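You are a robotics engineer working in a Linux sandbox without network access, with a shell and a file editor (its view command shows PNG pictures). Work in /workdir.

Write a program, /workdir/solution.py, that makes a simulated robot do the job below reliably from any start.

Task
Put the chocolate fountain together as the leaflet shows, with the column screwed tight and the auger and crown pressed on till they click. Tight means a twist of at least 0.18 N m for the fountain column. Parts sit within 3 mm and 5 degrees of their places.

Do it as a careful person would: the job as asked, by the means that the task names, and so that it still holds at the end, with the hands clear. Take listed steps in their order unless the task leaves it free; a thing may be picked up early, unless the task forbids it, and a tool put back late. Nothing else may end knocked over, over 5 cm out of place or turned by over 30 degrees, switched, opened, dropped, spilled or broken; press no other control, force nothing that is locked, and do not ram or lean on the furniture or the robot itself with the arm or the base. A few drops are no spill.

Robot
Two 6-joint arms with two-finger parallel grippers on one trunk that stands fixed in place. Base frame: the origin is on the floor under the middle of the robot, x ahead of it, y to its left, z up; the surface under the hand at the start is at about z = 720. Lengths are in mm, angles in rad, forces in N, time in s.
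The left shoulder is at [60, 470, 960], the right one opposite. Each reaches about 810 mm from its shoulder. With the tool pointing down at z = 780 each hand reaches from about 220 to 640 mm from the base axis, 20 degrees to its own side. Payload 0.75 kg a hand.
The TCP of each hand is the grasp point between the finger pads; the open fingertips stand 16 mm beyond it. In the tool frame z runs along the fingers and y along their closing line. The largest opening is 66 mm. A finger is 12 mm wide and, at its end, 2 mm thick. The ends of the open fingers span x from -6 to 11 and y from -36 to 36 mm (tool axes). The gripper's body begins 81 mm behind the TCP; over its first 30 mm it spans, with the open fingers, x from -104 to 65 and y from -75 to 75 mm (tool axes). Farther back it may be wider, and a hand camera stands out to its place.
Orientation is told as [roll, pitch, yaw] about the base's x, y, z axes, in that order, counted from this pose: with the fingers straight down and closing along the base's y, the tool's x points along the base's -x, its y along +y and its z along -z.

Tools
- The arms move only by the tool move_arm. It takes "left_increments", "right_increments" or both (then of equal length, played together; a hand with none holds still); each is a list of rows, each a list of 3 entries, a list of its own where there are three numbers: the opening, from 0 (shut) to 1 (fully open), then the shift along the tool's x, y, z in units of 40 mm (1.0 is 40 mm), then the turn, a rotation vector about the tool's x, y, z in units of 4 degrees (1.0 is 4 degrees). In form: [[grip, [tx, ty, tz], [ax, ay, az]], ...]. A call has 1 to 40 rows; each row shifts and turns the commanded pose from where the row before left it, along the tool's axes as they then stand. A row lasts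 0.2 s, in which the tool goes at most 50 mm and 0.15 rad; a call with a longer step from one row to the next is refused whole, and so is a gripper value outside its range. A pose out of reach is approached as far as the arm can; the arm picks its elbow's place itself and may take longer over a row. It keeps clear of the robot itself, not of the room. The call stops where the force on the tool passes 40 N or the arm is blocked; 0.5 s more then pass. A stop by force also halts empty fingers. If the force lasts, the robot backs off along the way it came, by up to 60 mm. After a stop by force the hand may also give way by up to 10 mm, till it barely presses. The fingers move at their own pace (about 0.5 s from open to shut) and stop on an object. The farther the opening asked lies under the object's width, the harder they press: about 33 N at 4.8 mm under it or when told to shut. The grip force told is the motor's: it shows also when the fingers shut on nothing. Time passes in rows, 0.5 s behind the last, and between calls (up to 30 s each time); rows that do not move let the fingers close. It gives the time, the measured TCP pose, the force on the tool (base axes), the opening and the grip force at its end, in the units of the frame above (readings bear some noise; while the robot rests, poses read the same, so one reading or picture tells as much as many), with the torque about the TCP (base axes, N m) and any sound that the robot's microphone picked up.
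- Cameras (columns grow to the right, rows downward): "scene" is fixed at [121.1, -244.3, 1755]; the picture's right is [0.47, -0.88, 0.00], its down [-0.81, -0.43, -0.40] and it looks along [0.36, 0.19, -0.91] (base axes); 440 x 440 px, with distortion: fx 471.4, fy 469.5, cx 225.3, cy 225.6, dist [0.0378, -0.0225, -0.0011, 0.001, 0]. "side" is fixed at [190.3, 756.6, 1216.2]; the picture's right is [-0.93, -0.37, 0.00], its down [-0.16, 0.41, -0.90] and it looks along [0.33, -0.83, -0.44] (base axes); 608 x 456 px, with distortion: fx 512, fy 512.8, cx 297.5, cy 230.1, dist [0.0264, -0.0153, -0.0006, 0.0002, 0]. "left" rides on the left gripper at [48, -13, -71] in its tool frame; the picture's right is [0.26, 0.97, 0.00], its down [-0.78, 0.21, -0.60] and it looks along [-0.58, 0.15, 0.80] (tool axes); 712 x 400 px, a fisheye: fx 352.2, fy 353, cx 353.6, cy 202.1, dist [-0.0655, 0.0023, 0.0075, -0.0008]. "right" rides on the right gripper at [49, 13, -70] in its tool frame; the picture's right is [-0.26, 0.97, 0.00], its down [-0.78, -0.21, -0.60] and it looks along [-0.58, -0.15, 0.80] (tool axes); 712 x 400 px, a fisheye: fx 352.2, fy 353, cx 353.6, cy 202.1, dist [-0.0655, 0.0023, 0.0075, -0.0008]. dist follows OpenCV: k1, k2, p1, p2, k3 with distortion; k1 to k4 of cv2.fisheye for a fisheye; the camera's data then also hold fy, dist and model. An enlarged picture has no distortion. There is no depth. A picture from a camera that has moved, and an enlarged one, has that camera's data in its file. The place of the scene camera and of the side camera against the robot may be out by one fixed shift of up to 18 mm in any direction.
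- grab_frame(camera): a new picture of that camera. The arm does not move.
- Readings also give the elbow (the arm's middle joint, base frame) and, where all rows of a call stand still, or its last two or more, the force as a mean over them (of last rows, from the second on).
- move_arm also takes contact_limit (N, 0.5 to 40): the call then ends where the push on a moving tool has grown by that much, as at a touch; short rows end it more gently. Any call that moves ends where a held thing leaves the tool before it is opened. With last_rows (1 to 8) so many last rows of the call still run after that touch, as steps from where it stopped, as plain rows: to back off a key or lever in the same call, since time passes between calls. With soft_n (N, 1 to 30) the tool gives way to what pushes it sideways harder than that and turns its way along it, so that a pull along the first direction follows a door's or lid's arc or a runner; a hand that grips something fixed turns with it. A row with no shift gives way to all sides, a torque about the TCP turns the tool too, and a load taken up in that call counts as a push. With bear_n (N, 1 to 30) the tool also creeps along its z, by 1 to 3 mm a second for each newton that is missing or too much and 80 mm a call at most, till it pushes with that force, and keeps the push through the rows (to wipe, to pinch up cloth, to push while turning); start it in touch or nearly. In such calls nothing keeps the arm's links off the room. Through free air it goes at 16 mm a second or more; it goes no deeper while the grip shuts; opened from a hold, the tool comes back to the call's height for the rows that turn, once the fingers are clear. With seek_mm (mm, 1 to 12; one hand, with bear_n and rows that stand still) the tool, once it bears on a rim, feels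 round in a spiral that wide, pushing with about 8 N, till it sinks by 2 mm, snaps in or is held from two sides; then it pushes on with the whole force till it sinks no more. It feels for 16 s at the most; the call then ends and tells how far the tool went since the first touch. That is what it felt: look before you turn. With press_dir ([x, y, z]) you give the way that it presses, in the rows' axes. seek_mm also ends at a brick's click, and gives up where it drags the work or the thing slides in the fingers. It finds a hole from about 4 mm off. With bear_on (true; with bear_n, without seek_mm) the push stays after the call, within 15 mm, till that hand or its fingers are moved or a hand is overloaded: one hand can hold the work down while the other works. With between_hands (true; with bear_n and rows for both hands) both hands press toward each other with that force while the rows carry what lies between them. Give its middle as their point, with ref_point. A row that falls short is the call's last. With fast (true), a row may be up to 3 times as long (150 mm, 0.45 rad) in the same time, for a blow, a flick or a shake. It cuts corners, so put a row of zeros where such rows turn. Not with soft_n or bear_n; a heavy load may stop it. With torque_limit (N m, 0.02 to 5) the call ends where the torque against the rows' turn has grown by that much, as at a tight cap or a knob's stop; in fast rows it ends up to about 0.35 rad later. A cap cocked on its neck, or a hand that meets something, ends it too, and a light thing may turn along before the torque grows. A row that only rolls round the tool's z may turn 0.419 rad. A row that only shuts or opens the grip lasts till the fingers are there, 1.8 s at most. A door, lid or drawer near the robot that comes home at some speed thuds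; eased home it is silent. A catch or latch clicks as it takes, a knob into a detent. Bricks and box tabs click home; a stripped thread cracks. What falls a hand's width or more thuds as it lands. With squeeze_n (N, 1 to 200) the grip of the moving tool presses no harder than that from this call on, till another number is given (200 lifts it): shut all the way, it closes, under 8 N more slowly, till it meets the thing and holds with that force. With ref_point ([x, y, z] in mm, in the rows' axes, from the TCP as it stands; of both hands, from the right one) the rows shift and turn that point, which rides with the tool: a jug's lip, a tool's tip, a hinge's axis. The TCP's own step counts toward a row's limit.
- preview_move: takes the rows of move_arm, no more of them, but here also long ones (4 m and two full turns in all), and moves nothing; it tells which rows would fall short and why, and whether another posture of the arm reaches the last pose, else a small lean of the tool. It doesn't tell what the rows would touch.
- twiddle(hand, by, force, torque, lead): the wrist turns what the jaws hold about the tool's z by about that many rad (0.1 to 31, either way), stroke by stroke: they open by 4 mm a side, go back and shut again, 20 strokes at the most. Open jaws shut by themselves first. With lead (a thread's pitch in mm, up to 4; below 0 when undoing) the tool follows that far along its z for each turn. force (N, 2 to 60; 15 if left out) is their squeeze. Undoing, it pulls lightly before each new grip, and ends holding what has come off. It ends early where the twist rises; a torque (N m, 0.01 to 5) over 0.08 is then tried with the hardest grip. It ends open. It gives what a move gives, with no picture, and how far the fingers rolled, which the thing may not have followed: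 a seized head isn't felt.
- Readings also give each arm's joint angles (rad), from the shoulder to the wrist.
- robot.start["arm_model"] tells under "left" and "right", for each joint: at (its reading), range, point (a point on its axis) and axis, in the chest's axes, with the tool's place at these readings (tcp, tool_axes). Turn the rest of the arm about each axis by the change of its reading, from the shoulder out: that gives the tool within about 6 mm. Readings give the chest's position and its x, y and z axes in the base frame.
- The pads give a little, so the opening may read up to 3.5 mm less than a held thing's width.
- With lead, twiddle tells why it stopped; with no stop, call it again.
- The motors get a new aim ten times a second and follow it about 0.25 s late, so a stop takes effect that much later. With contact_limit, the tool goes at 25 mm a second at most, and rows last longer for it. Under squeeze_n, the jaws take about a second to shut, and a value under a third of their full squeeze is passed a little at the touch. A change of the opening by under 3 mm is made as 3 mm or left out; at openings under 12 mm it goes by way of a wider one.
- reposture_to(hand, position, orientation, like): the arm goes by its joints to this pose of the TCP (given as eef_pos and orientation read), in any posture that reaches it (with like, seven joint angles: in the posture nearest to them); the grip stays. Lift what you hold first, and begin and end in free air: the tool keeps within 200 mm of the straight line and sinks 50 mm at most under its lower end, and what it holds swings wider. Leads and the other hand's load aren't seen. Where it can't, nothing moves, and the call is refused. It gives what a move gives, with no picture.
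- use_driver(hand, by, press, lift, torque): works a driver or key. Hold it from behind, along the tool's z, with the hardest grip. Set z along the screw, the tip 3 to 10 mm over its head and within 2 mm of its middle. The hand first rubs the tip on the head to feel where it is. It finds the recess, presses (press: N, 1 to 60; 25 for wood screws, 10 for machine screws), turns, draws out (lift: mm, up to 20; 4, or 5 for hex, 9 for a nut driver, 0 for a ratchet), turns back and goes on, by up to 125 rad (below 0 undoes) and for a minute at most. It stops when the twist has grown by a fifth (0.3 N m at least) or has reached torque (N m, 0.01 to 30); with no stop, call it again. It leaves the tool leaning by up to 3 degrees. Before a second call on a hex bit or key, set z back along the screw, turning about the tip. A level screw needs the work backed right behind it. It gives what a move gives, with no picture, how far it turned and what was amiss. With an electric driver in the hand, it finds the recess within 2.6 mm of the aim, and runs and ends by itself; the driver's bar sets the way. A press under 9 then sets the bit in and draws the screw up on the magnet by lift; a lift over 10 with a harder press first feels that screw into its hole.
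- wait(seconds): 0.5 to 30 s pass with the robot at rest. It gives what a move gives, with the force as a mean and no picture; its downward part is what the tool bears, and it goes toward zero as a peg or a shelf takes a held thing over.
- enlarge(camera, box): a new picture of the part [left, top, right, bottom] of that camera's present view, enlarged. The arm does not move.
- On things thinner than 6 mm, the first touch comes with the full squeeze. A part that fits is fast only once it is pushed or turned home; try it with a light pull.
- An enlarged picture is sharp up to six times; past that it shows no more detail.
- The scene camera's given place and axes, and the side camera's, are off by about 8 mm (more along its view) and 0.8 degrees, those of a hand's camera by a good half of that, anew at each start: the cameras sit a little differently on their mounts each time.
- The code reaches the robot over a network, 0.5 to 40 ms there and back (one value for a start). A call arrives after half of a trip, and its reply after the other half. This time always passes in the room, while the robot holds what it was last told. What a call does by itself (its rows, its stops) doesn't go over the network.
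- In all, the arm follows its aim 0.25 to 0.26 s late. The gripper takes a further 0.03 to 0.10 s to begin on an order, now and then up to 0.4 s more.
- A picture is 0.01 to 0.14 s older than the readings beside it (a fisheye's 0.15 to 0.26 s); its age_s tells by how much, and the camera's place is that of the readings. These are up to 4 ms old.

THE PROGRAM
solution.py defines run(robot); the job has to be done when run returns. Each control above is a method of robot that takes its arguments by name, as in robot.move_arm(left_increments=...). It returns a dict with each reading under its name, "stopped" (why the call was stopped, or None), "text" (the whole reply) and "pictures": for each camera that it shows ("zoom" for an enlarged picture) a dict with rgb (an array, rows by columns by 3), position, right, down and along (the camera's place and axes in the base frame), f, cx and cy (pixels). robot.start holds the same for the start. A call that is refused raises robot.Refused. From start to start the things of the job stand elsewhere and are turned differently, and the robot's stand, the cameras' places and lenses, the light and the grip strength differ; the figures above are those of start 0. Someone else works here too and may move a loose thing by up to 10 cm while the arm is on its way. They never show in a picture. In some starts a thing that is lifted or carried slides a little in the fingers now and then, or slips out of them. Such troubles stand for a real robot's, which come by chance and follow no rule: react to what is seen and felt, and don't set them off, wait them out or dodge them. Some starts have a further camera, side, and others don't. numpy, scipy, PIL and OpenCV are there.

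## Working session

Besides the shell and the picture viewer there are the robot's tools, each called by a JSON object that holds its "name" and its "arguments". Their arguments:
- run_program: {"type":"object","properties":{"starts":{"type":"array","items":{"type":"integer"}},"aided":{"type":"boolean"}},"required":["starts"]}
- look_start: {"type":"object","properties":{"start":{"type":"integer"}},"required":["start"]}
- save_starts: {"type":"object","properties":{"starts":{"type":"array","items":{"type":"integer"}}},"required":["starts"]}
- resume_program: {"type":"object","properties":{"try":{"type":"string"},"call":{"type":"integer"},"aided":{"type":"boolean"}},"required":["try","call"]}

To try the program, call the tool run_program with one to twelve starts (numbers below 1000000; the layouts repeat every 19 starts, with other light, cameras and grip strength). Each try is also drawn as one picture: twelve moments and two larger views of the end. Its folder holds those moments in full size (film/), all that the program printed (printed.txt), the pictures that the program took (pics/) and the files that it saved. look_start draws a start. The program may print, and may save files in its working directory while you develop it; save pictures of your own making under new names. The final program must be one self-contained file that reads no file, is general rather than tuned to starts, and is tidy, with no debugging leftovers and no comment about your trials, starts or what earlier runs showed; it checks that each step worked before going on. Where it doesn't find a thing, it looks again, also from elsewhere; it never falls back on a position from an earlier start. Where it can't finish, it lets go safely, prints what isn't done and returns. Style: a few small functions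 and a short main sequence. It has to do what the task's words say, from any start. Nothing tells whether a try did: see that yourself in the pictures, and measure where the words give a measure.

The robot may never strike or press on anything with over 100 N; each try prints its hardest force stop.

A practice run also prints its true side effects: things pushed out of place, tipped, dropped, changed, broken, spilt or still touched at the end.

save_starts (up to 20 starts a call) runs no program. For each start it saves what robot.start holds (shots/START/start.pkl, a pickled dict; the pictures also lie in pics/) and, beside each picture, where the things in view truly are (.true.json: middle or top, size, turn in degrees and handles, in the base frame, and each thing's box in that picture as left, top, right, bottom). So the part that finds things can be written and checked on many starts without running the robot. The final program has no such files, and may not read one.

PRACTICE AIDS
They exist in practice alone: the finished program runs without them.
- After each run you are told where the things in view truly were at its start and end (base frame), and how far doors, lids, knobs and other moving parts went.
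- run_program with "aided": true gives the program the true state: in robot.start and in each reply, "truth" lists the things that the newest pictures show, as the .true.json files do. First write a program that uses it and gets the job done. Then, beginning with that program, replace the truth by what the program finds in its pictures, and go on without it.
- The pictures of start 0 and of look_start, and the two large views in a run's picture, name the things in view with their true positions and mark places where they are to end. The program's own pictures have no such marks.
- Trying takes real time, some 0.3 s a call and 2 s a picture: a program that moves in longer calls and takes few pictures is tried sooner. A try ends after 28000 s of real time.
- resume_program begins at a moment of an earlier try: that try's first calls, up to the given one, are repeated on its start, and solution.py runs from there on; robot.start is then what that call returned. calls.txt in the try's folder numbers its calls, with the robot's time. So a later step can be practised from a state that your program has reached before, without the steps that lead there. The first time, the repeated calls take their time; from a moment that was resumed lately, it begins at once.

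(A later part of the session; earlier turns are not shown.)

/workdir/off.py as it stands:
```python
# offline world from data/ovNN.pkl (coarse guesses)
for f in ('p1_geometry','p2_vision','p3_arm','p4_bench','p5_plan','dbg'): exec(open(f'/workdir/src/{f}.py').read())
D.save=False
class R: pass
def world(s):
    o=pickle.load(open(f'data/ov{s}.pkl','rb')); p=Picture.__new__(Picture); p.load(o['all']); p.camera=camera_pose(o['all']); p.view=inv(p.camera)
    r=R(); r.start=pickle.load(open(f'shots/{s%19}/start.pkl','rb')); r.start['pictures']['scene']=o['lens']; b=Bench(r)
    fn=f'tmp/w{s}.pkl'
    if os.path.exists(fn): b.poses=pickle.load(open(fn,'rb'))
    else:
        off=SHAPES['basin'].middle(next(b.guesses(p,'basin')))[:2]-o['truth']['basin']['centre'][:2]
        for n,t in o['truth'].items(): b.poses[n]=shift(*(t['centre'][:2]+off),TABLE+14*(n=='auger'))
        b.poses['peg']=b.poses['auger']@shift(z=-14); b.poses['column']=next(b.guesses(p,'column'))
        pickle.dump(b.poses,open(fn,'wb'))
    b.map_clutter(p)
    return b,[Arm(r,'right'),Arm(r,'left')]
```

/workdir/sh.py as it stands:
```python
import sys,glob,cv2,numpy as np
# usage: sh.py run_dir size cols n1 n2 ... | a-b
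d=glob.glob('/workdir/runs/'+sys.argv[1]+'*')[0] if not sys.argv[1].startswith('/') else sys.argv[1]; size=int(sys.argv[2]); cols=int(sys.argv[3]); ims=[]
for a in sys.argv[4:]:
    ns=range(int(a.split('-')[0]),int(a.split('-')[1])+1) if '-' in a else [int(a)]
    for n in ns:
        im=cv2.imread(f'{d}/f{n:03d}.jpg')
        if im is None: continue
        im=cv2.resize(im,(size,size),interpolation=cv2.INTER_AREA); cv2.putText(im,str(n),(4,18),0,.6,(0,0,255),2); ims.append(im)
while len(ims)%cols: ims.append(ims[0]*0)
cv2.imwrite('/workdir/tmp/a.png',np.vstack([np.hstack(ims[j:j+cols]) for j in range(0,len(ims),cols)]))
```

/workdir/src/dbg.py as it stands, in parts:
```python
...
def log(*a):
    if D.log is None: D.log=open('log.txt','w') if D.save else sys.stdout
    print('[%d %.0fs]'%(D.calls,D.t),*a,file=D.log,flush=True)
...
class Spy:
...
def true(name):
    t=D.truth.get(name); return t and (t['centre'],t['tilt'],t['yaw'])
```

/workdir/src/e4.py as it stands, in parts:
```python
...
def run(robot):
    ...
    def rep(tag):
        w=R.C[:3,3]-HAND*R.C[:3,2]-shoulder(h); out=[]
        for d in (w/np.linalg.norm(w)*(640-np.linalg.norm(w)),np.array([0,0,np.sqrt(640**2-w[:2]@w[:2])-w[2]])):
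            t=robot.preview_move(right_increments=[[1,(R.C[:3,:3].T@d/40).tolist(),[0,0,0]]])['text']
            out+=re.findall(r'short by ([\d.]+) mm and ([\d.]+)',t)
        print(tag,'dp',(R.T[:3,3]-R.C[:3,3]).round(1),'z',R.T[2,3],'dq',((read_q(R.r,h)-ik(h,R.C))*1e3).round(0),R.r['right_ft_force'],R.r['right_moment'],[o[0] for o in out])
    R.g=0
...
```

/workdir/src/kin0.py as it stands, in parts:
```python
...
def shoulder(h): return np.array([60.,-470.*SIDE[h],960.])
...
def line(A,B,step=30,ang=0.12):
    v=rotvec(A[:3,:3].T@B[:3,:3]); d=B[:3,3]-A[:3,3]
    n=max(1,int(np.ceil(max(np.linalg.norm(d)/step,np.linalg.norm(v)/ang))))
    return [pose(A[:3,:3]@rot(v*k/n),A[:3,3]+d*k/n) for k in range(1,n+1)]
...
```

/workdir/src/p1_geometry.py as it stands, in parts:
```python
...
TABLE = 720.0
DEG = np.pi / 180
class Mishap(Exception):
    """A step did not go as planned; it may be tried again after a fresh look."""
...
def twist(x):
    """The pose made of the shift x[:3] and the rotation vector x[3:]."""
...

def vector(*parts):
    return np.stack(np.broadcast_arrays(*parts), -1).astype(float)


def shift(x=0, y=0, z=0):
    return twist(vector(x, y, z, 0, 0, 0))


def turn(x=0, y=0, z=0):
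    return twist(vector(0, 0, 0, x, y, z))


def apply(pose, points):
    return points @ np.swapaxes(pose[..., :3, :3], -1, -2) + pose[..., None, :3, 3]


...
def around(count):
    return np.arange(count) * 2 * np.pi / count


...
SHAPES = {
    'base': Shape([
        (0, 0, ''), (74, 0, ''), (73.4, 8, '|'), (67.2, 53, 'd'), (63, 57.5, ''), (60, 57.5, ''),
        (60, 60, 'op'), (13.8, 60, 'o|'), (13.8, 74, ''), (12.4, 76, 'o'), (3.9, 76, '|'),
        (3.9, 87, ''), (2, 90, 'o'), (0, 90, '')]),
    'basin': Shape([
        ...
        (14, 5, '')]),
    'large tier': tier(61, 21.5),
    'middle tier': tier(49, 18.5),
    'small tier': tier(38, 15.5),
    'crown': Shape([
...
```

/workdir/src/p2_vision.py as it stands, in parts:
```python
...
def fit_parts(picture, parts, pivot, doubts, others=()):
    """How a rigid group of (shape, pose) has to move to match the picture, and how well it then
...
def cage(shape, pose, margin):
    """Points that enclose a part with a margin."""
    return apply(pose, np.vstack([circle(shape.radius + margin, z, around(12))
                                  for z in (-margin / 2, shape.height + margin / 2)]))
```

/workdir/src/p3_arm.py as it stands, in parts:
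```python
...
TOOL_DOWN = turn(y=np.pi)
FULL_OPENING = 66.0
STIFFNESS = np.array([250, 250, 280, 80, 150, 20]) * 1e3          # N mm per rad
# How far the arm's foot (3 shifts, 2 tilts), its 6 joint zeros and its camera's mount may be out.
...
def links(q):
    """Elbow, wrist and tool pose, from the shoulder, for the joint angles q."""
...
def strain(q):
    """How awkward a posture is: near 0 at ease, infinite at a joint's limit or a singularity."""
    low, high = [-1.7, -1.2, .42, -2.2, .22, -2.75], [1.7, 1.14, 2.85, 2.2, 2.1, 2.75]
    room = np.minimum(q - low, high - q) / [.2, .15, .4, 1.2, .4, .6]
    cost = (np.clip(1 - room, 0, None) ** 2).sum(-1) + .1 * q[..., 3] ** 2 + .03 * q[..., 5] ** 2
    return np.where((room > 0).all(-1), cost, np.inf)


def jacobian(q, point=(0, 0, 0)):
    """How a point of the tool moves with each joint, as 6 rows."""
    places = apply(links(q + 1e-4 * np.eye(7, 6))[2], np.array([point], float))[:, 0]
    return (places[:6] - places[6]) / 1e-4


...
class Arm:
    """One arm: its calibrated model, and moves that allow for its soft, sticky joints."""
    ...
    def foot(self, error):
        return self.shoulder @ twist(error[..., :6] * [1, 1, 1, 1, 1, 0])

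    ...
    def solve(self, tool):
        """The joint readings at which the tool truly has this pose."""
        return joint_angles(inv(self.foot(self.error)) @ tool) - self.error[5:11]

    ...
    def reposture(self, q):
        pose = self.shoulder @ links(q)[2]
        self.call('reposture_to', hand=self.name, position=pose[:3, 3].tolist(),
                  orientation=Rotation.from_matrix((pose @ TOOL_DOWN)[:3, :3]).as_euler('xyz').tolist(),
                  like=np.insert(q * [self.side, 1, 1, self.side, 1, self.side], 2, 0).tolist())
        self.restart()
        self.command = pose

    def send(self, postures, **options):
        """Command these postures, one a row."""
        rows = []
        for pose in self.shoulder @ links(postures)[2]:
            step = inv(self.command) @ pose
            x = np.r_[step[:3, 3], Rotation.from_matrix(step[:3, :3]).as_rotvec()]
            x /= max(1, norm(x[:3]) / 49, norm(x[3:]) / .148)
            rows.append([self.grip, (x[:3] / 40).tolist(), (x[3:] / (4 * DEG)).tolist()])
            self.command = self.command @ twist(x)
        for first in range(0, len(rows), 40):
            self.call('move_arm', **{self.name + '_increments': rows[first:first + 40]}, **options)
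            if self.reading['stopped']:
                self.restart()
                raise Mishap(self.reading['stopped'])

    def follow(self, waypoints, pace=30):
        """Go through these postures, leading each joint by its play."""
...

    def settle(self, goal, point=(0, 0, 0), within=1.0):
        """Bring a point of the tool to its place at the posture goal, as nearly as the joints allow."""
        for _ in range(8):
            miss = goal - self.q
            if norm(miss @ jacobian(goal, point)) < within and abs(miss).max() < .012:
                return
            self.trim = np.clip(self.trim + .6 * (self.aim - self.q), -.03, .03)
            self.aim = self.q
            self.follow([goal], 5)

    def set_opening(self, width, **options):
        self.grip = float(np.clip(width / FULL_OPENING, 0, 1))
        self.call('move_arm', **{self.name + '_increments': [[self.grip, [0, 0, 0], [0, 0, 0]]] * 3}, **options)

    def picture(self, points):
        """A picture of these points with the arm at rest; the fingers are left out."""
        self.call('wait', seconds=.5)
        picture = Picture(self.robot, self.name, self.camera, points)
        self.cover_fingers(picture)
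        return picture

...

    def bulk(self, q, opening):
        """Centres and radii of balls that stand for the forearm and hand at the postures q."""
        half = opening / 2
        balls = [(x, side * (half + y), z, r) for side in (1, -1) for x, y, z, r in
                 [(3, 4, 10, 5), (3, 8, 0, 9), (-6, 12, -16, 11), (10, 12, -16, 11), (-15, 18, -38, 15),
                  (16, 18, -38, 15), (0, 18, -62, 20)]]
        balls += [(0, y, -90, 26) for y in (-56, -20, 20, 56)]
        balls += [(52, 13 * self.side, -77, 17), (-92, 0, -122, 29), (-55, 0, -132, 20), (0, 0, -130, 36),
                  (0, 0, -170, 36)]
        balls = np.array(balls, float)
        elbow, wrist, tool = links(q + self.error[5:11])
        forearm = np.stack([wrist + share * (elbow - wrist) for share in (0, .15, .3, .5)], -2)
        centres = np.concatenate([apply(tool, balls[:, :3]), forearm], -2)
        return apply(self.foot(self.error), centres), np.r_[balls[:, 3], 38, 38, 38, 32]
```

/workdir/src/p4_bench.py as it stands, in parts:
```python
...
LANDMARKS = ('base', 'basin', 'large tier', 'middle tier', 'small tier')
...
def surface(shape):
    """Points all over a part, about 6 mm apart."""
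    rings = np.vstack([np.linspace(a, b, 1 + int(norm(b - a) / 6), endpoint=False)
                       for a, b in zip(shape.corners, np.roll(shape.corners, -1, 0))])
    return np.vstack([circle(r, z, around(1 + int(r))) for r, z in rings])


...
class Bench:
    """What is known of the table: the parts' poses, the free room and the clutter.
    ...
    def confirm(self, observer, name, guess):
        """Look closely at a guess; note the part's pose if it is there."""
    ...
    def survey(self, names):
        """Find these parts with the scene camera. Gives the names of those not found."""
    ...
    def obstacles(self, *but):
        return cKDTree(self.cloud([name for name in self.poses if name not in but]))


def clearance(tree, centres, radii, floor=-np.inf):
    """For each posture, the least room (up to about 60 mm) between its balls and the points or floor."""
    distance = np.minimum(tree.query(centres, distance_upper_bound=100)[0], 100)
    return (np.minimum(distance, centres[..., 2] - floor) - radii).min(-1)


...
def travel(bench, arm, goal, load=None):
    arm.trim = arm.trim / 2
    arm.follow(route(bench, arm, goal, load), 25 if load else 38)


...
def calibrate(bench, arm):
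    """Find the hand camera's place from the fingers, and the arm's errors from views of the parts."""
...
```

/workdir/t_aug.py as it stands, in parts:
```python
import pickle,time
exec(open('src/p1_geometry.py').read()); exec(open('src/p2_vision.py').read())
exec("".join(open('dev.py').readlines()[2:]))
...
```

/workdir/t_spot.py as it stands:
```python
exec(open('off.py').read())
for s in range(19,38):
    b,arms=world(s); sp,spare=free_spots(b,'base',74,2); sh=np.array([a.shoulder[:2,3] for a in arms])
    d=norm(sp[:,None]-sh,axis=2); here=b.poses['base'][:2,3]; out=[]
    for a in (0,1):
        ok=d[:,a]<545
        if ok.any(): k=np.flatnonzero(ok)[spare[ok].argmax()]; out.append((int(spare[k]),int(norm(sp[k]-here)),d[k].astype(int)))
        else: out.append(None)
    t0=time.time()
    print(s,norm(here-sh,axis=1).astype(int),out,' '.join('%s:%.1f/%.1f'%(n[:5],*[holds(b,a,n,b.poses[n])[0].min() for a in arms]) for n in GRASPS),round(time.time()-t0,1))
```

```bash
cd /workdir && python3 - <<'EOF'
p='src/p3_arm.py'; s=open(p).read()
i=s.index('    def bulk(')
s=s[:i]+'''    def bulk(self, q, opening):
        """Centres and radii of balls that stand for the forearm and hand at the postures q."""
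        balls = np.array([(x, side * y, z, r, side) for side in (1, -1) for x, y, z, r in FINGER_BALLS]
                         + [(x, self.side * y, z, r, 0) for x, y, z, r in HAND_BALLS], float)
        centres = balls[:, :3] + np.multiply.outer(opening / 2, vector(0, balls[:, 4], 0))
        elbow, wrist, tool = links(q + self.error[5:11])
        forearm = np.stack([wrist + share * (elbow - wrist) for share in (0, .15, .3, .5)], -2)
        centres = np.concatenate([apply(tool, centres), forearm], -2)
        return apply(self.foot(self.error), centres), np.r_[balls[:, 3], 38, 38, 38, 32]
'''
s=s.replace('''STIFFNESS = ''','''FINGER_BALLS = [(0, 1, 14, 2.5), (6, 1, 14, 2.5), (3, 3, 7, 6), (2, 6, -2, 9), (-6, 10, -16, 11), (10, 10, -16, 11),
                (-15, 18, -38, 15), (16, 18, -38, 15), (0, 18, -62, 16)]
HAND_BALLS = [(0, -56, -92, 26), (0, -20, -98, 22), (0, 20, -98, 22), (0, 56, -92, 26), (52, 13, -77, 17),
              (-92, 0, -122, 29), (-55, 0, -132, 20), (0, 0, -130, 36), (0, 0, -170, 36)]
STIFFNESS = ''')
s=s.replace('''    def settle(self''','''    def glide(self, tool, pace=10):
        """Take the tool straight to this pose."""
        start = self.tool(self.aim)
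        step = inv(start) @ tool
        shares = np.linspace(0, 1, 2 + int(norm(step[:3, 3]) / 15))[1:]
        self.follow(self.solve(start @ twist(np.outer(shares, untwist(step)))), pace)

    def push(self, force, point):
        """Lean on what a point of the tool touches with this force, built up slowly, and ease off."""
        bend = jacobian(self.aim, point) @ force / STIFFNESS
        shares = np.r_[np.linspace(.1, 1, 10), 1, 1, 1]
        self.send([self.aim - self.lag + self.trim + share * bend for share in shares])
        reached = self.tool()
        self.send([self.aim - self.lag + self.trim + share * bend for share in shares[9::-2] - .2])
        return reached

    def settle(self''')
s=s.replace('''            step = inv(self.command) @ pose
            x = np.r_[step[:3, 3], Rotation.from_matrix(step[:3, :3]).as_rotvec()]
''','''            x = untwist(inv(self.command) @ pose)
''')
open(p,'w').write(s)
p='src/p1_geometry.py'; s=open(p).read()
s=s.replace('''def vector(''','''def untwist(pose):
    return np.r_[pose[:3, 3], Rotation.from_matrix(pose[:3, :3]).as_rotvec()]


def vector(''')
open(p,'w').write(s)
EOF
cat > src/p5_plan.py <<'EOF'
# ---------------------------------------------------------------- grasps and plans

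STAND_OFF, LIFT = 55.0, 30.0


def pinches(height, depth, width, tilts, radius=0, flare=0, cost=0):
    """Grasps as (tool pose in the part's frame, width, cost). The pads' point at that depth meets
    the part at that height and radius, with the tool tilted about its closing line."""
    return [(shift(0, radius, height) @ turn(x=-flare * DEG) @ turn(y=tilt * DEG) @ TOOL_DOWN @ shift(-3, 0, -depth),
             width, cost + ((abs(tilt) - tilts[0]) / 60) ** 2) for tilt in sorted({*tilts, *np.negative(tilts)})]


TILTS = (0, 15, 25, 35, 45, 52)
GRASPS = {
    'base': pinches(68.5, 10.5, 27.6, TILTS),
    'basin': pinches(24, 3, 3, TILTS, 76.7, 25.5) + pinches(24, 3, 3, TILTS, -76.7, -25.5),
    'auger': pinches(88, 0, 21, (0, 15, 30, 45, 60, 75)),
    'column': (pinches(118, 3, 30, (0, 20, 40)) + pinches(117, 6, 30, (60, 75, 90, 105), cost=.8)
               + pinches(91, 6, 36, (50, 40, 60, 70, 80, 90), cost=.3) + pinches(64, 6, 42, (50, 40, 60), cost=.2)
               + pinches(30, 9, 48, (96, 66, 81, 111, 126, 141), cost=.3)),
    'large tier': pinches(26, 11, 51, TILTS),
    'middle tier': pinches(26, 11, 45, TILTS),
    'small tier': pinches(26, 11, 39, TILTS),
    'crown': pinches(20, 7, 50.8, TILTS),
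}


def gape(width):
    """How far the fingers open to take or leave a thing of this width."""
    return np.clip(width + 14, 22, FULL_OPENING)


def shortfall(room, wanted):
    """A cost that grows from 0 to 2 as the room shrinks from what is wanted to next to none."""
    return np.where(room > 2, 2 * np.clip(1 - room / wanted, 0, 1) ** 2, np.inf)


def holds(bench, arm, name, pose, rise=LIFT):
    """For each grasp, the least cost of taking the part from this pose or leaving it there, and the
    pose turned about its axis to suit. The part rises straight up, the open hand backs off along itself."""
    poses = pose @ turn(z=around(60))
    grasps, widths, costs = map(np.array, zip(*GRASPS[name]))
    tools = poses[:, None] @ grasps
    q = arm.solve(np.stack([tools, tools @ shift(z=-STAND_OFF), shift(z=rise) @ tools]))
    cost = strain(q).max(0) + costs / 2
    cost[np.ptp(q, axis=0).max(-1) > 1.2] = np.inf
    able = np.isfinite(cost)
    if able.any():
        gapes = gape(widths[able.nonzero()[1]])
        centres, radii = arm.bulk(q[:2, able], np.array([gapes, 0 * gapes + FULL_OPENING]))
        itself = cKDTree(apply(pose, surface(SHAPES[name])))
        cost[able] += (shortfall(clearance(bench.obstacles(name), centres, radii).min(0), 20)
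                       + shortfall(clearance(itself, centres[0][:, radii > 16], radii[radii > 16]), 12)
                       + shortfall((centres[0, :, :, 2] - radii).min(1) - TABLE, 10)
                       + np.clip(.5 - clearance(bench.clutter, centres, radii).min(0) / 25, 0, None) ** 2)
    return cost.min(0), poses[cost.argmin(0)]


def free_spots(bench, name, radius, step=4):
    """Spots on the bare table with room for something that wide, and how much room is to spare."""
    spots = bench.CELLS[::step, ::step].reshape(-1, 2)
    others = cKDTree(bench.obstacles(name).data[:, :2]).query(spots)[0]
    spare = np.minimum(others, bench.bare[::step, ::step].ravel() + 5) - radius
    return spots[spare > 0], spare[spare > 0]
EOF
cat > src/e7.py <<'EOF'
SEAT={'base':0,'basin':60,'auger':76,'column':63.6,'large tier':97.6,'middle tier':125.6,'small tier':151.6,'crown':187.6}
def st(arm,*a):
    r=arm.reading; log(*a,'tcp',arm.tool()[:3,3],'aim',arm.tool(arm.aim)[:3,3]-arm.tool()[:3,3],'F',r[arm.name+'_ft_force'],'M',r[arm.name+'_moment'],'o',arm.opening,r[arm.name+'_grip_force'])
def inhand(bench,arm,name,held,others=()):
    shape=SHAPES[name]; tool=arm.tool(); pose=tool@held
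    pic=arm.picture(cage(shape,pose,12))
    ch,m=fit_parts(pic,[(shape,pose)],tool[:3,3],np.diag([2,2,2,.07,.07,.07]),others)
    held=inv(arm.tool())@ch@pose
    return held
def take(bench,arm,name,k,pose):
    grasp,width,_=GRASPS[name][k]
    arm.set_opening(66); travel(bench,arm,arm.solve(pose@grasp@shift(z=-STAND_OFF)))
    if not bench.confirm(arm,name,pose): raise Mishap('moved')
    pose=bench.poses[name]; tool=pose@grasp
    arm.grip=gape(width)/66
    arm.glide(tool@shift(z=-30)); st(arm,'pre'); arm.glide(tool,6); st(arm,'at'); arm.settle(arm.solve(tool)); st(arm,'settled')
    held=inv(arm.tool())@pose
    arm.set_opening(0); st(arm,'shut')
    arm.glide(shift(z=LIFT)@tool,6); st(arm,'lifted')
    held=inhand(bench,arm,name,held); log('held',untwist(grasp@held)*[1,1,1,57.3,57.3,57.3],true(name))
    return held
def run(robot):
    robot=Spy(robot)
    arms=[Arm(robot,'right'),Arm(robot,'left')]; bench=Bench(robot)
    for a in arms: a.reposture(a.rest)
    bench.survey([*LANDMARKS,'crown','column','auger'])
    arm=arms[0]; calibrate(bench,arm)
    sp,spare=free_spots(bench,'base',74,2); d=norm(sp-arm.shoulder[:2,3],axis=1); ok=(d<530)&(norm(sp-bench.poses['base'][:2,3],axis=1)>70); spot=sp[ok][spare[ok].argmax()]
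    done=[]
    for name in ('base','basin','auger'):
      for attempt in range(2):
       try:
        seat=shift(*spot,TABLE) if name=='base' else bench.poses['base']@shift(z=SEAT[name])
        rise=30 if name=='base' else 90-SEAT[name]+10
        c1,p1=holds(bench,arm,name,bench.poses[name]); c2,p2=holds(bench,arm,name,seat,rise); k=(c1+c2).argmin(); log('PLAN',name,k,c1[k],c2[k],true(name))
        held=take(bench,arm,name,k,p1[k]); seat=p2[k]
        travel(bench,arm,arm.solve(shift(z=rise)@seat@inv(held)),(name,held)); st(arm,'hover')
        parts=[(SHAPES[n],bench.poses[n]) for n in done]
        held=inhand(bench,arm,name,held,parts)
        if done:
            pic=arm.picture(np.vstack([cage(s,p,10) for s,p in parts]))
            ch,m=fit_parts(pic,parts,seat[:3,3],np.diag([3,3,1,.005,.005,.005]),[(SHAPES[name],arm.tool()@held)])
            for n in done: bench.poses[n]=ch@bench.poses[n]
            seat=ch@seat
        for h in {'base':(5,-2),'basin':(20,10,3,-2),'auger':(17,10,5,0)}[name]:
            tool=shift(z=h)@seat@inv(held); arm.glide(tool,4); st(arm,'down',h)
            if h>15: arm.settle(arm.solve(tool),held[:3,3],.7); st(arm,'settled')
            robot.grab_frame(camera=arm.name); log('true',true(name),true('base'))
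        if name=='auger':
            for f in (10,20,30):
                T=arm.push(np.array([0,0,-f]),held[:3,3]); st(arm,'pushed',f,T[:3,3]); log(arm.reading['text'][:60],arm.sounds)
                robot.grab_frame(camera=arm.name); log('true',true(name),true('base'))
        arm.set_opening(gape(GRASPS[name][k][1])); arm.glide(tool@shift(z=-STAND_OFF)); arm.set_opening(66)
        bench.poses[name]=seat; done.append(name); bench.confirm(arm,name,seat); log('END',true(name),true('base')); break
       except Mishap as e:
        log('MISHAP',e); travel(bench,arm,arm.rest); bench.survey([name])
    travel(bench,arm,arm.rest)
EOF
./mk p1_geometry p2_vision p3_arm p4_bench p5_plan dbg e7; python3 t_spot.py | sed 's/\[(.*\] //;s/\[None.*\] //'
```

```text
19 [636 774] base:0.1/inf basin:0.3/inf auger:0.0/inf colum:0.2/inf large:0.0/0.0 middl:inf/0.0 small:inf/0.0 crown:inf/0.0 0.5
20 [300 821] base:0.0/inf basin:0.3/inf auger:0.0/inf colum:0.2/inf large:0.0/0.1 middl:0.0/inf small:inf/0.1 crown:0.0/0.4 0.6
21 [619 505] base:0.0/0.0 basin:0.3/inf auger:0.0/inf colum:0.3/inf large:0.0/1.8 middl:inf/0.9 small:inf/0.0 crown:inf/0.0 0.5
22 [797 520] base:inf/0.0 basin:0.3/0.3 auger:0.0/inf colum:0.2/inf large:inf/0.0 middl:inf/0.0 small:inf/0.9 crown:inf/0.0 0.5
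23 [681 849] base:0.2/inf basin:0.3/inf auger:0.1/inf colum:0.2/inf large:0.0/0.0 middl:1.2/0.2 small:inf/0.0 crown:0.7/0.0 0.3
24 [628 752] base:0.1/inf basin:0.3/inf auger:0.0/inf colum:0.2/inf large:0.0/0.0 middl:inf/0.0 small:inf/0.0 crown:0.6/0.0 0.5
25 [650 771] base:0.1/inf basin:0.3/inf auger:0.0/inf colum:0.2/inf large:0.0/0.0 middl:inf/0.5 small:2.2/0.0 crown:inf/0.0 0.4
26 [657 683] base:0.1/0.2 basin:0.3/inf auger:0.0/inf colum:0.2/inf large:inf/0.0 middl:inf/0.0 small:0.0/0.0 crown:inf/0.0 0.6
27 [441 712] base:0.0/0.8 basin:0.3/inf auger:0.0/inf colum:0.3/inf large:0.3/0.0 middl:0.4/inf small:inf/0.4 crown:inf/0.0 0.4
28 [754 684] base:inf/0.2 basin:0.3/0.4 auger:0.1/inf colum:0.2/inf large:inf/0.0 middl:inf/0.0 small:inf/0.0 crown:inf/0.0 0.3
29 [508 764] base:0.0/inf basin:0.3/inf auger:0.1/inf colum:1.3/inf large:0.0/0.0 middl:inf/0.3 small:inf/0.0 crown:inf/0.0 0.3
30 [550 656] base:0.0/0.1 basin:0.3/inf auger:0.0/inf colum:0.3/inf large:0.3/0.0 middl:1.4/inf small:inf/0.1 crown:inf/0.0 0.4
31 [561 813] base:0.0/inf basin:0.3/inf auger:0.0/inf colum:1.8/inf large:0.0/0.0 middl:inf/inf small:inf/0.0 crown:0.1/0.3 0.5
32 [580 712] base:0.0/0.8 basin:0.3/inf auger:0.0/inf colum:0.8/inf large:0.5/0.0 middl:inf/0.1 small:inf/0.1 crown:inf/0.0 0.5
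33 [719 577] base:1.0/0.0 basin:0.3/0.4 auger:0.1/inf colum:inf/inf large:inf/0.0 middl:inf/0.0 small:inf/0.6 crown:inf/0.0 0.3
34 [726 662] base:1.2/0.2 basin:0.3/0.3 auger:0.0/inf colum:0.3/inf large:0.0/0.0 middl:inf/0.0 small:inf/0.1 crown:inf/0.0 0.4
35 [573 796] base:0.0/inf basin:0.3/inf auger:0.0/inf colum:1.3/inf large:0.1/0.0 middl:0.0/1.3 small:inf/0.3 crown:inf/0.0 0.5
36 [660 702] base:0.1/0.6 basin:0.3/inf auger:0.1/inf colum:0.2/inf large:0.0/0.0 middl:inf/0.3 small:inf/0.0 crown:inf/0.0 0.4
37 [536 842] base:0.0/inf basin:0.3/inf auger:0.0/inf colum:1.5/inf large:0.0/0.0 middl:0.6/1.5 small:inf/0.0 crown:0.5/0.0 0.4
```

{"name": "run_program", "arguments": {"starts": [24,27], "aided": true}}

```text
start 24: the program crashed; ended at 75 s after 49 calls; force stops 2, the hardest at 40 N; side effects: fountain base is still touched; picture: runs/013_start24/film.png
truly, at the start (base frame, mm): fountain base middle [558.0, -98.0, 765.0], turned 25.0 degrees; fountain basin middle [362.0, -372.0, 738.0], turned 76.0 degrees; large fountain tier middle [348.0, -54.0, 735.0], turned -146.0 degrees; middle fountain tier middle [518.0, 159.0, 735.0], turned 86.0 degrees; small fountain tier middle [445.0, 278.0, 735.0], turned 15.0 degrees; fountain auger middle [654.0, -309.0, 790.0], turned 75.0 degrees; fountain column middle [611.0, -437.0, 742.0], turned 146.0 degrees; fountain crown middle [346.0, 130.0, 732.0], turned 27.0 degrees
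truly, at the end (base frame, mm): fountain base middle [537.0, -115.0, 765.0], turned 27.0 degrees; fountain basin middle [362.0, -372.0, 738.0], turned 76.0 degrees; large fountain tier middle [348.0, -54.0, 735.0], turned -146.0 degrees; middle fountain tier middle [518.0, 159.0, 735.0], turned 86.0 degrees; small fountain tier middle [445.0, 278.0, 735.0], turned 15.0 degrees; fountain auger middle [654.0, -309.0, 790.0], turned 75.0 degrees; fountain column middle [611.0, -437.0, 742.0], turned 146.0 degrees; fountain crown middle [346.0, 130.0, 732.0], turned 27.0 degrees; drying peg middle [654.0, -309.0, 733.0], turned 75.0 degrees; tea towel middle [848.0, -290.0, 721.0], its own corners [[988.0, -420.0, 722.0], [980.0, -160.0, 721.0], [717.0, -165.0, 721.0], [725.0, -425.0, 721.0]], 100% lying open; fountain leaflet middle [864.0, 73.0, 853.0], turned -96.0 degrees; tub lid middle [411.0, 722.0, 774.0], turned 124.0 degrees
Traceback (most recent call last):
  File "solution.py", line 1002, in run
    travel(bench,arm,arm.solve(shift(z=rise)@seat@inv(held)),(name,held)); st(arm,'hover')
    ~~~~~~^^^^^^^^^^^^^^^^^^^^^^^^^^^^^^^^^^^^^^^^^^^^^^^^^^^^^^^^^^^^^^^
  File "solution.py", line 805, in travel
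    arm.follow(route(bench, arm, goal, load), 25 if load else 38)
    ~~~~~~~~~~^^^^^^^^^^^^^^^^^^^^^^^^^^^^^^^^^^^^^^^^^^^^^^^^^^^
  File "solution.py", line 565, in follow
    self.send(commands + commands[-1:])
    ~~~~~~~~~^^^^^^^^^^^^^^^^^^^^^^^^^^
  File "solution.py", line 555, in send
    raise Mishap(self.reading['stopped'])
<run_path>.Mishap: stopped in row 3 (right hand): the force on the tool passed its limit at 40 N (the readings are from after the stop); the commanded pose is now the measured one

During handling of the above exception, another exception occurred:

Traceback (most recent call last):
  File "solution.py", line 1021, in run
    log('MISHAP',e); travel(bench,arm,arm.rest); bench.survey([name])
                     ~~~~~~^^^^^^^^^^^^^^^^^^^^
  File "solution.py", line 805, in travel
    arm.follow(route(bench, arm, goal, load), 25 if load else 38)
    ~~~~~~~~~~^^^^^^^^^^^^^^^^^^^^^^^^^^^^^^^^^^^^^^^^^^^^^^^^^^^
  File "solution.py", line 565, in follow
    self.send(commands + commands[-1:])
    ~~~~~~~~~^^^^^^^^^^^^^^^^^^^^^^^^^^
  File "solution.py", line 555, in send
    raise Mishap(self.reading['stopped'])
<run_path>.Mishap: stopped in row 3 (right hand): the force on the tool passed its limit at 40 N (the readings are from after the stop); the commanded pose is now the measured one

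start 27: the program ran to its end; ended at 191 s after 143 calls; force stops 0; side effects: none; picture: runs/013_start27/film.png
truly, at the start (base frame, mm): fountain base middle [384.0, -165.0, 765.0], turned 0.0 degrees; fountain basin middle [373.0, -386.0, 738.0], turned 145.0 degrees; large fountain tier middle [456.0, 58.0, 735.0], turned -180.0 degrees; middle fountain tier middle [585.0, -47.0, 735.0], turned -15.0 degrees; small fountain tier middle [638.0, 123.0, 735.0], turned -53.0 degrees; fountain auger middle [616.0, -439.0, 790.0], turned 91.0 degrees; fountain column middle [619.0, -196.0, 742.0], turned -168.0 degrees; fountain crown middle [450.0, 190.0, 732.0], turned 40.0 degrees; drying peg middle [616.0, -439.0, 733.0], turned 91.0 degrees
truly, at the end (base frame, mm): fountain base middle [433.0, -119.0, 765.0], turned -1.0 degrees; fountain basin middle [433.0, -118.0, 798.0], turned 144.0 degrees; large fountain tier middle [456.0, 58.0, 735.0], turned -180.0 degrees; middle fountain tier middle [585.0, -47.0, 735.0], turned -15.0 degrees; small fountain tier middle [638.0, 123.0, 735.0], turned -53.0 degrees; fountain auger middle [433.0, -119.0, 852.0], turned 132.0 degrees; fountain column middle [619.0, -196.0, 742.0], turned -168.0 degrees; fountain crown middle [450.0, 190.0, 732.0], turned 40.0 degrees; tub lid middle [451.0, 723.0, 774.0], turned 122.0 degrees
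```

```bash
cd /workdir && sed -n '/PLAN/,$p' runs/013_start24/log.txt | cut -c1-200; sed -n '/PLAN/,$p' runs/013_start27/log.txt | cut -c1-200
```

```text
[29 52s] PLAN base 4 0.031422348132687954 0.031405901875640206 ([558.0, -98.0, 765.0], 0, 25.0)
[33 57s]   fit 16 base m=0.89 z=0.4 [ 0.1 -0.9 -0.4 -0.2  0.3 -0. ] +- [0.1 0.1 0.2 0.2 0.2]
[34 59s] pre tcp [ 556.94 -102.3   826.08] aim [0.53 0.06 1.99] F [-11.6, -9.0, 2.7] M [-0.25, 0.24, 0.02] o 42.0 0.1
[35 61s] at tcp [563.2  -99.16 798.  ] aim [0.42 1.4  1.05] F [-12.7, -9.2, 4.1] M [-0.26, 0.16, -0.01] o 42.0 0.0
[43 68s] settled tcp [564.75 -99.77 797.41] aim [-1.14  2.    1.64] F [-12.1, -8.9, 1.8] M [0.15, -0.29, 0.05] o 42.0 0.0
[44 70s] shut tcp [563.33 -97.53 798.46] aim [ 0.28 -0.23  0.59] F [-11.4, -6.7, 1.5] M [-0.07, -0.46, -0.01] o 26.8 22.6
[45 72s] lifted tcp [ 555.9  -103.06  801.4 ] aim [ 7.71  5.3  27.65] F [0.0, 0.4, -19.3] M [0.15, -0.37, 0.04] o 26.8 22.8
[47 73s]   fit 17 base m=0.77 z=1.5 [ 0.9 -2.2 -1.3  1.2 -1.8  0.1] +- [0.2 0.1 0.2 0.2 0.2]
[47 73s] held [ 3.09 -0.08  0.48 -0.03 -2.17  0.37] ([550.0, -105.0, 768.0], 1, 25.0)
[48 74s]   >> {'stopped': 'stopped in row 3 (right hand): the force on the tool passed its limit at 40 N (the readings are from after the stop); the commanded pose is now the measured one', 'stopped i
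[48 74s] MISHAP stopped in row 3 (right hand): the force on the tool passed its limit at 40 N (the readings are from after the stop); the commanded pose is now the measured one
[49 75s]   >> {'stopped': 'stopped in row 3 (right hand): the force on the tool passed its limit at 40 N (the readings are from after the stop); the commanded pose is now the measured one', 'stopped i
[29 53s] PLAN base 5 5.8969855035551995e-05 5.7639719034106976e-05 ([384.0, -165.0, 765.0], 0, 0.0)
[33 59s]   fit 16 base m=0.89 z=0.4 [-0.2  0.3  0.4 -0.3  0.3 -0. ] +- [0.1 0.1 0.2 0.2 0.2]
[34 61s] pre tcp [ 380.55 -167.36  828.08] aim [-0.55  0.32  1.35] F [2.3, 2.2, 3.8] M [-0.21, 0.22, 0.0] o 41.9 0.1
[35 63s] at tcp [ 379.77 -167.03  798.26] aim [ 0.1  -0.14  1.17] F [1.1, 1.7, 4.7] M [-0.24, 0.16, 0.06] o 41.9 0.1
[37 65s] settled tcp [ 379.83 -166.6   798.97] aim [ 0.04 -0.57  0.46] F [-1.8, -1.2, -3.3] M [-0.25, 0.16, 0.02] o 41.9 0.1
[38 66s] shut tcp [ 380.45 -167.25  798.97] aim [-0.59  0.08  0.46] F [-3.8, -2.5, -2.3] M [-0.19, -0.19, -0.03] o 27.2 32.8
[39 68s] lifted tcp [ 371.9  -174.99  801.67] aim [ 7.97  7.83 27.76] F [8.1, 7.9, -29.1] M [0.23, -0.27, -0.01] o 27.2 32.6
[41 69s]   fit 17 base m=0.94 z=0.8 [-0.8 -0.6 -0.5  1.7 -1.8 -0.1] +- [0.2 0.2 0.1 0.2 0.3]
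[41 69s] held [ 2.2  -0.45 -0.14 -0.19 -2.56 -0.22] ([375.0, -174.0, 768.0], 2, -1.0)
[42 71s] hover tcp [ 429.12 -121.89  816.6 ] aim [ 3.62  5.25 12.43] F [-16.9, -14.2, -10.6] M [0.25, -0.32, 0.0] o 27.2 32.9
[44 72s]   fit 18 base m=0.97 z=0.0 [-0.  0. -0. -0. -0. -0.] +- [0.3 0.2 0.1 0.2 0.2]
[45 75s] down 5 tcp [ 429.19 -119.68  799.35] aim [3.6  3.03 4.71] F [-11.3, -10.3, 3.7] M [0.09, -0.26, -0.02] o 27.2 32.9
[46 75s] true ([433.0, -119.0, 765.0], 0, -1.0) ([433.0, -119.0, 765.0], 0, -1.0)
[47 76s] down -2 tcp [ 429.19 -119.68  799.35] aim [ 3.6   3.03 -2.29] F [-10.6, -10.2, 11.8] M [-0.41, 0.24, 0.01] o 27.2 32.8
[48 76s] true ([433.0, -119.0, 765.0], 0, -1.0) ([433.0, -119.0, 765.0], 0, -1.0)
[53 82s]   fit 19 base m=0.92 z=1.4 [-3.8 -3.9  0.1  0.  -0.2 -0. ] +- [0.1 0.1 0.2 0.2 0.2]
[53 82s] END ([433.0, -119.0, 765.0], 0, -1.0) ([433.0, -119.0, 765.0], 0, -1.0)
[53 82s] PLAN basin 16 0.300409653983718 0.0755645234166262 ([373.0, -386.0, 738.0], 0, 145.0)
[57 88s]   fit 20 basin m=1.00 z=0.1 [ 0.2  0.1  0.1 -0.  -0.1 -0. ] +- [0.1 0.3 0.3 0.2 0.2]
[58 90s] pre tcp [ 439.54 -449.28  773.32] aim [-0.39  0.16  0.68] F [1.9, -1.0, 3.7] M [0.0, 0.27, 0.11] o 22.4 0.0
[59 92s] at tcp [ 430.36 -441.08  746.48] aim [-0.78  0.6   0.43] F [1.0, -1.2, 3.7] M [0.02, 0.27, 0.14] o 22.4 0.1
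[67 99s] settled tcp [ 428.83 -440.93  747.04] aim [ 0.76  0.45 -0.13] F [-4.0, 0.4, -3.8] M [0.02, -0.03, -0.07] o 22.4 0.0
[68 101s] shut tcp [ 428.66 -439.42  747.63] aim [ 0.92 -1.06 -0.72] F [-5.0, 0.6, 0.7] M [-0.17, -0.08, -0.09] o 2.4 32.8
[69 103s] lifted tcp [ 427.14 -440.41  772.92] aim [ 2.45 -0.07  3.99] F [11.0, -0.8, -9.4] M [-0.05, -0.33, -0.11] o 2.4 32.9
[71 104s]   fit 21 basin m=0.92 z=1.0 [ 0.3 -1.   0.2  0.1 -0.4  3.5] +- [1.2 1.5 1.1 0.4 0.5]
[71 104s] held [-4.01 -1.6  -0.68 -0.5  -0.53  3.35] ([368.0, -389.0, 763.0], 0, 148.0)
[72 108s] hover tcp [ 482.4  -172.73  844.81] aim [ 2.68 -0.6   2.11] F [3.4, 1.0, 3.1] M [-0.32, 0.13, 0.14] o 2.4 32.7
[74 109s]   fit 22 basin m=0.90 z=0.2 [ 0.1 -0.1  0.4 -0.1 -0.2  0.1] +- [1.2 1.5 1.2 0.4 0.5]
[76 110s]   fit 23 base m=0.48 z=0.9 [-0.7  0.4 -0.8 -0.1 -0.  -0. ] +- [0.3 0.2 0.4 0.2 0.3]
[77 113s] down 20 tcp [ 483.14 -172.46  823.35] aim [ 1.16 -0.33  2.54] F [3.1, 1.2, 2.3] M [-0.26, 0.13, 0.15] o 2.4 33.0
[85 120s] settled tcp [ 484.07 -173.41  824.55] aim [0.22 0.62 1.34] F [14.5, 7.0, -5.1] M [0.08, -0.27, -0.11] o 2.4 33.1
[86 120s] true ([432.0, -119.0, 816.0], 0, 144.0) ([433.0, -119.0, 765.0], 0, -1.0)
[87 122s] down 10 tcp [ 484.65 -173.09  816.5 ] aim [-0.35  0.3  -0.61] F [0.6, -0.9, 2.3] M [-0.22, 0.15, 0.18] o 2.4 33.0
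[88 122s] true ([432.0, -119.0, 807.0], 1, 144.0) ([433.0, -119.0, 765.0], 0, -1.0)
[89 123s] down 3 tcp [ 484.72 -173.    809.87] aim [-0.42  0.21 -0.99] F [2.9, 1.7, 3.1] M [-0.23, 0.12, 0.12] o 2.4 33.8
[90 123s] true ([433.0, -119.0, 801.0], 1, 144.0) ([433.0, -119.0, 765.0], 0, -1.0)
[91 124s] down -2 tcp [ 485.   -172.75  808.24] aim [-0.7  -0.04 -4.35] F [2.4, 0.5, 5.8] M [-0.36, 0.4, 0.31] o 2.4 32.7
[92 124s] true ([433.0, -119.0, 799.0], 1, 144.0) ([433.0, -119.0, 765.0], 0, -1.0)
[97 130s]   fit 24 basin m=0.83 z=0.5 [0.6 0.9 0.5 0.1 0.3 0. ] +- [0.1 0.3 0.3 0.2 0.2]
[97 130s] END ([433.0, -118.0, 798.0], 0, 144.0) ([433.0, -119.0, 765.0], 0, -1.0)
[97 130s] PLAN auger 5 8.108152948437421e-05 4.171587429521617e-05 ([616.0, -439.0, 790.0], 0, 91.0)
[101 136s]   fit 25 auger m=0.84 z=0.5 [ 0.2  0.3 -0.7  0.   0.2 -0.1] +- [0.1 0.  1.1 0.1 0.1]
[102 138s] pre tcp [ 617.99 -441.26  851.73] aim [-1.03  0.65 -0.4 ] F [1.7, 1.1, 4.2] M [-0.1, 0.29, 0.0] o 34.6 0.1
[103 139s] at tcp [ 617.   -441.38  821.69] aim [-0.14  0.79 -0.36] F [4.7, -0.7, 5.0] M [-0.09, 0.29, 0.0] o 34.6 0.0
[103 139s] settled tcp [ 617.   -441.38  821.69] aim [-0.14  0.79 -0.36] F [4.7, -0.7, 5.0] M [-0.09, 0.29, 0.0] o 34.6 0.0
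[104 141s] shut tcp [ 616.82 -441.78  820.25] aim [0.03 1.19 1.09] F [8.8, -0.5, 5.8] M [-0.11, 0.35, 0.03] o 19.5 32.5
[105 143s] lifted tcp [ 615.82 -440.85  845.01] aim [1.04 0.26 6.32] F [1.3, -0.4, -7.3] M [0.1, -0.29, -0.02] o 19.5 33.0
[107 144s]   fit 26 auger m=0.86 z=0.8 [ 0.7 -1.   0.6  0.6  0.   0.1] +- [0.2 0.2 0.8 0.1 0.1]
[107 144s] held [0.41 0.23 0.28 0.32 0.08 0.25] ([615.0, -438.0, 814.0], 1, 91.0)
[108 149s] hover tcp [ 424.96 -120.25  906.86] aim [ 1.56 -1.16  0.19] F [1.9, 2.5, 4.0] M [-0.19, 0.19, 0.03] o 19.5 32.6
[110 150s]   fit 27 auger m=0.83 z=0.4 [ 0. -0.  0. -0.  0. -0.] +- [0.2 0.2 0.8 0.1 0.1]
[112 152s]   fit 28 base+basin m=0.71 z=0.4 [ 0.5 -0.7  0.3  0.   0.   0. ] +- [0.1 0.2 0.3 0.3 0.3]
[113 153s] down 17 tcp [ 425.47 -121.19  899.47] aim [ 1.5  -0.99  0.81] F [2.2, 2.0, 4.0] M [-0.22, 0.16, -0.01] o 19.5 32.8
[121 160s] settled tcp [ 427.71 -120.43  902.79] aim [-0.73 -1.76 -2.5 ] F [4.3, 4.0, 2.9] M [-0.22, 0.13, 0.04] o 19.5 33.5
[122 160s] true ([433.0, -118.0, 871.0], 1, 133.0) ([433.0, -119.0, 765.0], 0, -1.0)
[123 162s] down 10 tcp [ 427.21 -120.92  897.56] aim [-0.23 -1.26 -4.27] F [2.4, 1.8, 4.9] M [-0.25, 0.12, 0.09] o 19.5 33.0
[124 162s] true ([433.0, -118.0, 866.0], 1, 133.0) ([433.0, -119.0, 765.0], 0, -1.0)
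[125 163s] down 5 tcp [ 427.25 -120.88  894.22] aim [-0.27 -1.3  -5.94] F [1.5, 1.2, 6.0] M [-0.29, 0.25, 0.02] o 19.5 33.3
[126 163s] true ([433.0, -119.0, 863.0], 1, 133.0) ([433.0, -119.0, 765.0], 0, -1.0)
[127 164s] down 0 tcp [ 426.77 -121.37  885.86] aim [ 0.21 -0.82 -2.58] F [-1.5, -1.6, 2.7] M [-0.18, 0.09, 0.0] o 19.5 32.6
[128 164s] true ([432.0, -119.0, 855.0], 0, 133.0) ([433.0, -119.0, 765.0], 0, -1.0)
[130 169s] pushed 10 [ 427.2  -121.85  884.32] tcp [ 427.18 -121.87  884.9 ] aim [-0.2  -0.32 -1.61] F [-6.8, -6.4, -0.6] M [0.3, -0.32, -0.01] o 19.5 33.3
[130 169s] t: 168.7
left_eef_pos: [155.3, 715.1, 1108.7]
left_orientati 
[131 169s] true ([432.0, -119.0, 853.0], 0, 133.0) ([433.0, -119.0, 765.0], 0, -1.0)
[133 173s] pushed 20 [ 427.07 -121.98  883.87] tcp [ 426.76 -121.38  884.  ] aim [ 0.22 -0.8  -0.71] F [6.4, 4.5, 6.6] M [-0.26, 0.21, 0.05] o 19.4 33.2
[133 173s] t: 173.4
left_eef_pos: [155.3, 715.1, 1108.7]
left_orientati 
[134 173s] true ([432.0, -119.0, 853.0], 1, 133.0) ([433.0, -119.0, 765.0], 0, -1.0)
[135 177s]   >> {'heard': 'snap'}
[136 178s] pushed 30 [ 427.51 -122.08  882.85] tcp [ 427.23 -122.36  882.85] aim [-0.25  0.17  0.44] F [-6.3, -7.2, -0.3] M [0.27, -0.3, 0.01] o 19.4 32.7
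[136 178s] t: 178.1
left_eef_pos: [155.3, 715.1, 1108.7]
left_orientati 
[137 178s] true ([432.0, -119.0, 852.0], 0, 132.0) ([433.0, -119.0, 765.0], 0, -1.0)
[142 184s]   fit 29 auger m=0.84 z=0.6 [ 1.   0.1 -0.3 -0.1  0.2 -0.1] +- [0.1 0.1 1.1 0.1 0.1]
[142 184s] END ([433.0, -119.0, 852.0], 0, 132.0) ([433.0, -119.0, 765.0], 0, -1.0)
```

```bash
cd /workdir && python3 sh.py 013_start27 330 5 16-30
```

```text
[ WARN:0@0.048] global loadsave.cpp:275 findDecoder imread_('/workdir/runs/013_start27/f030.jpg'): can't open/read file: check file path/integrity
```

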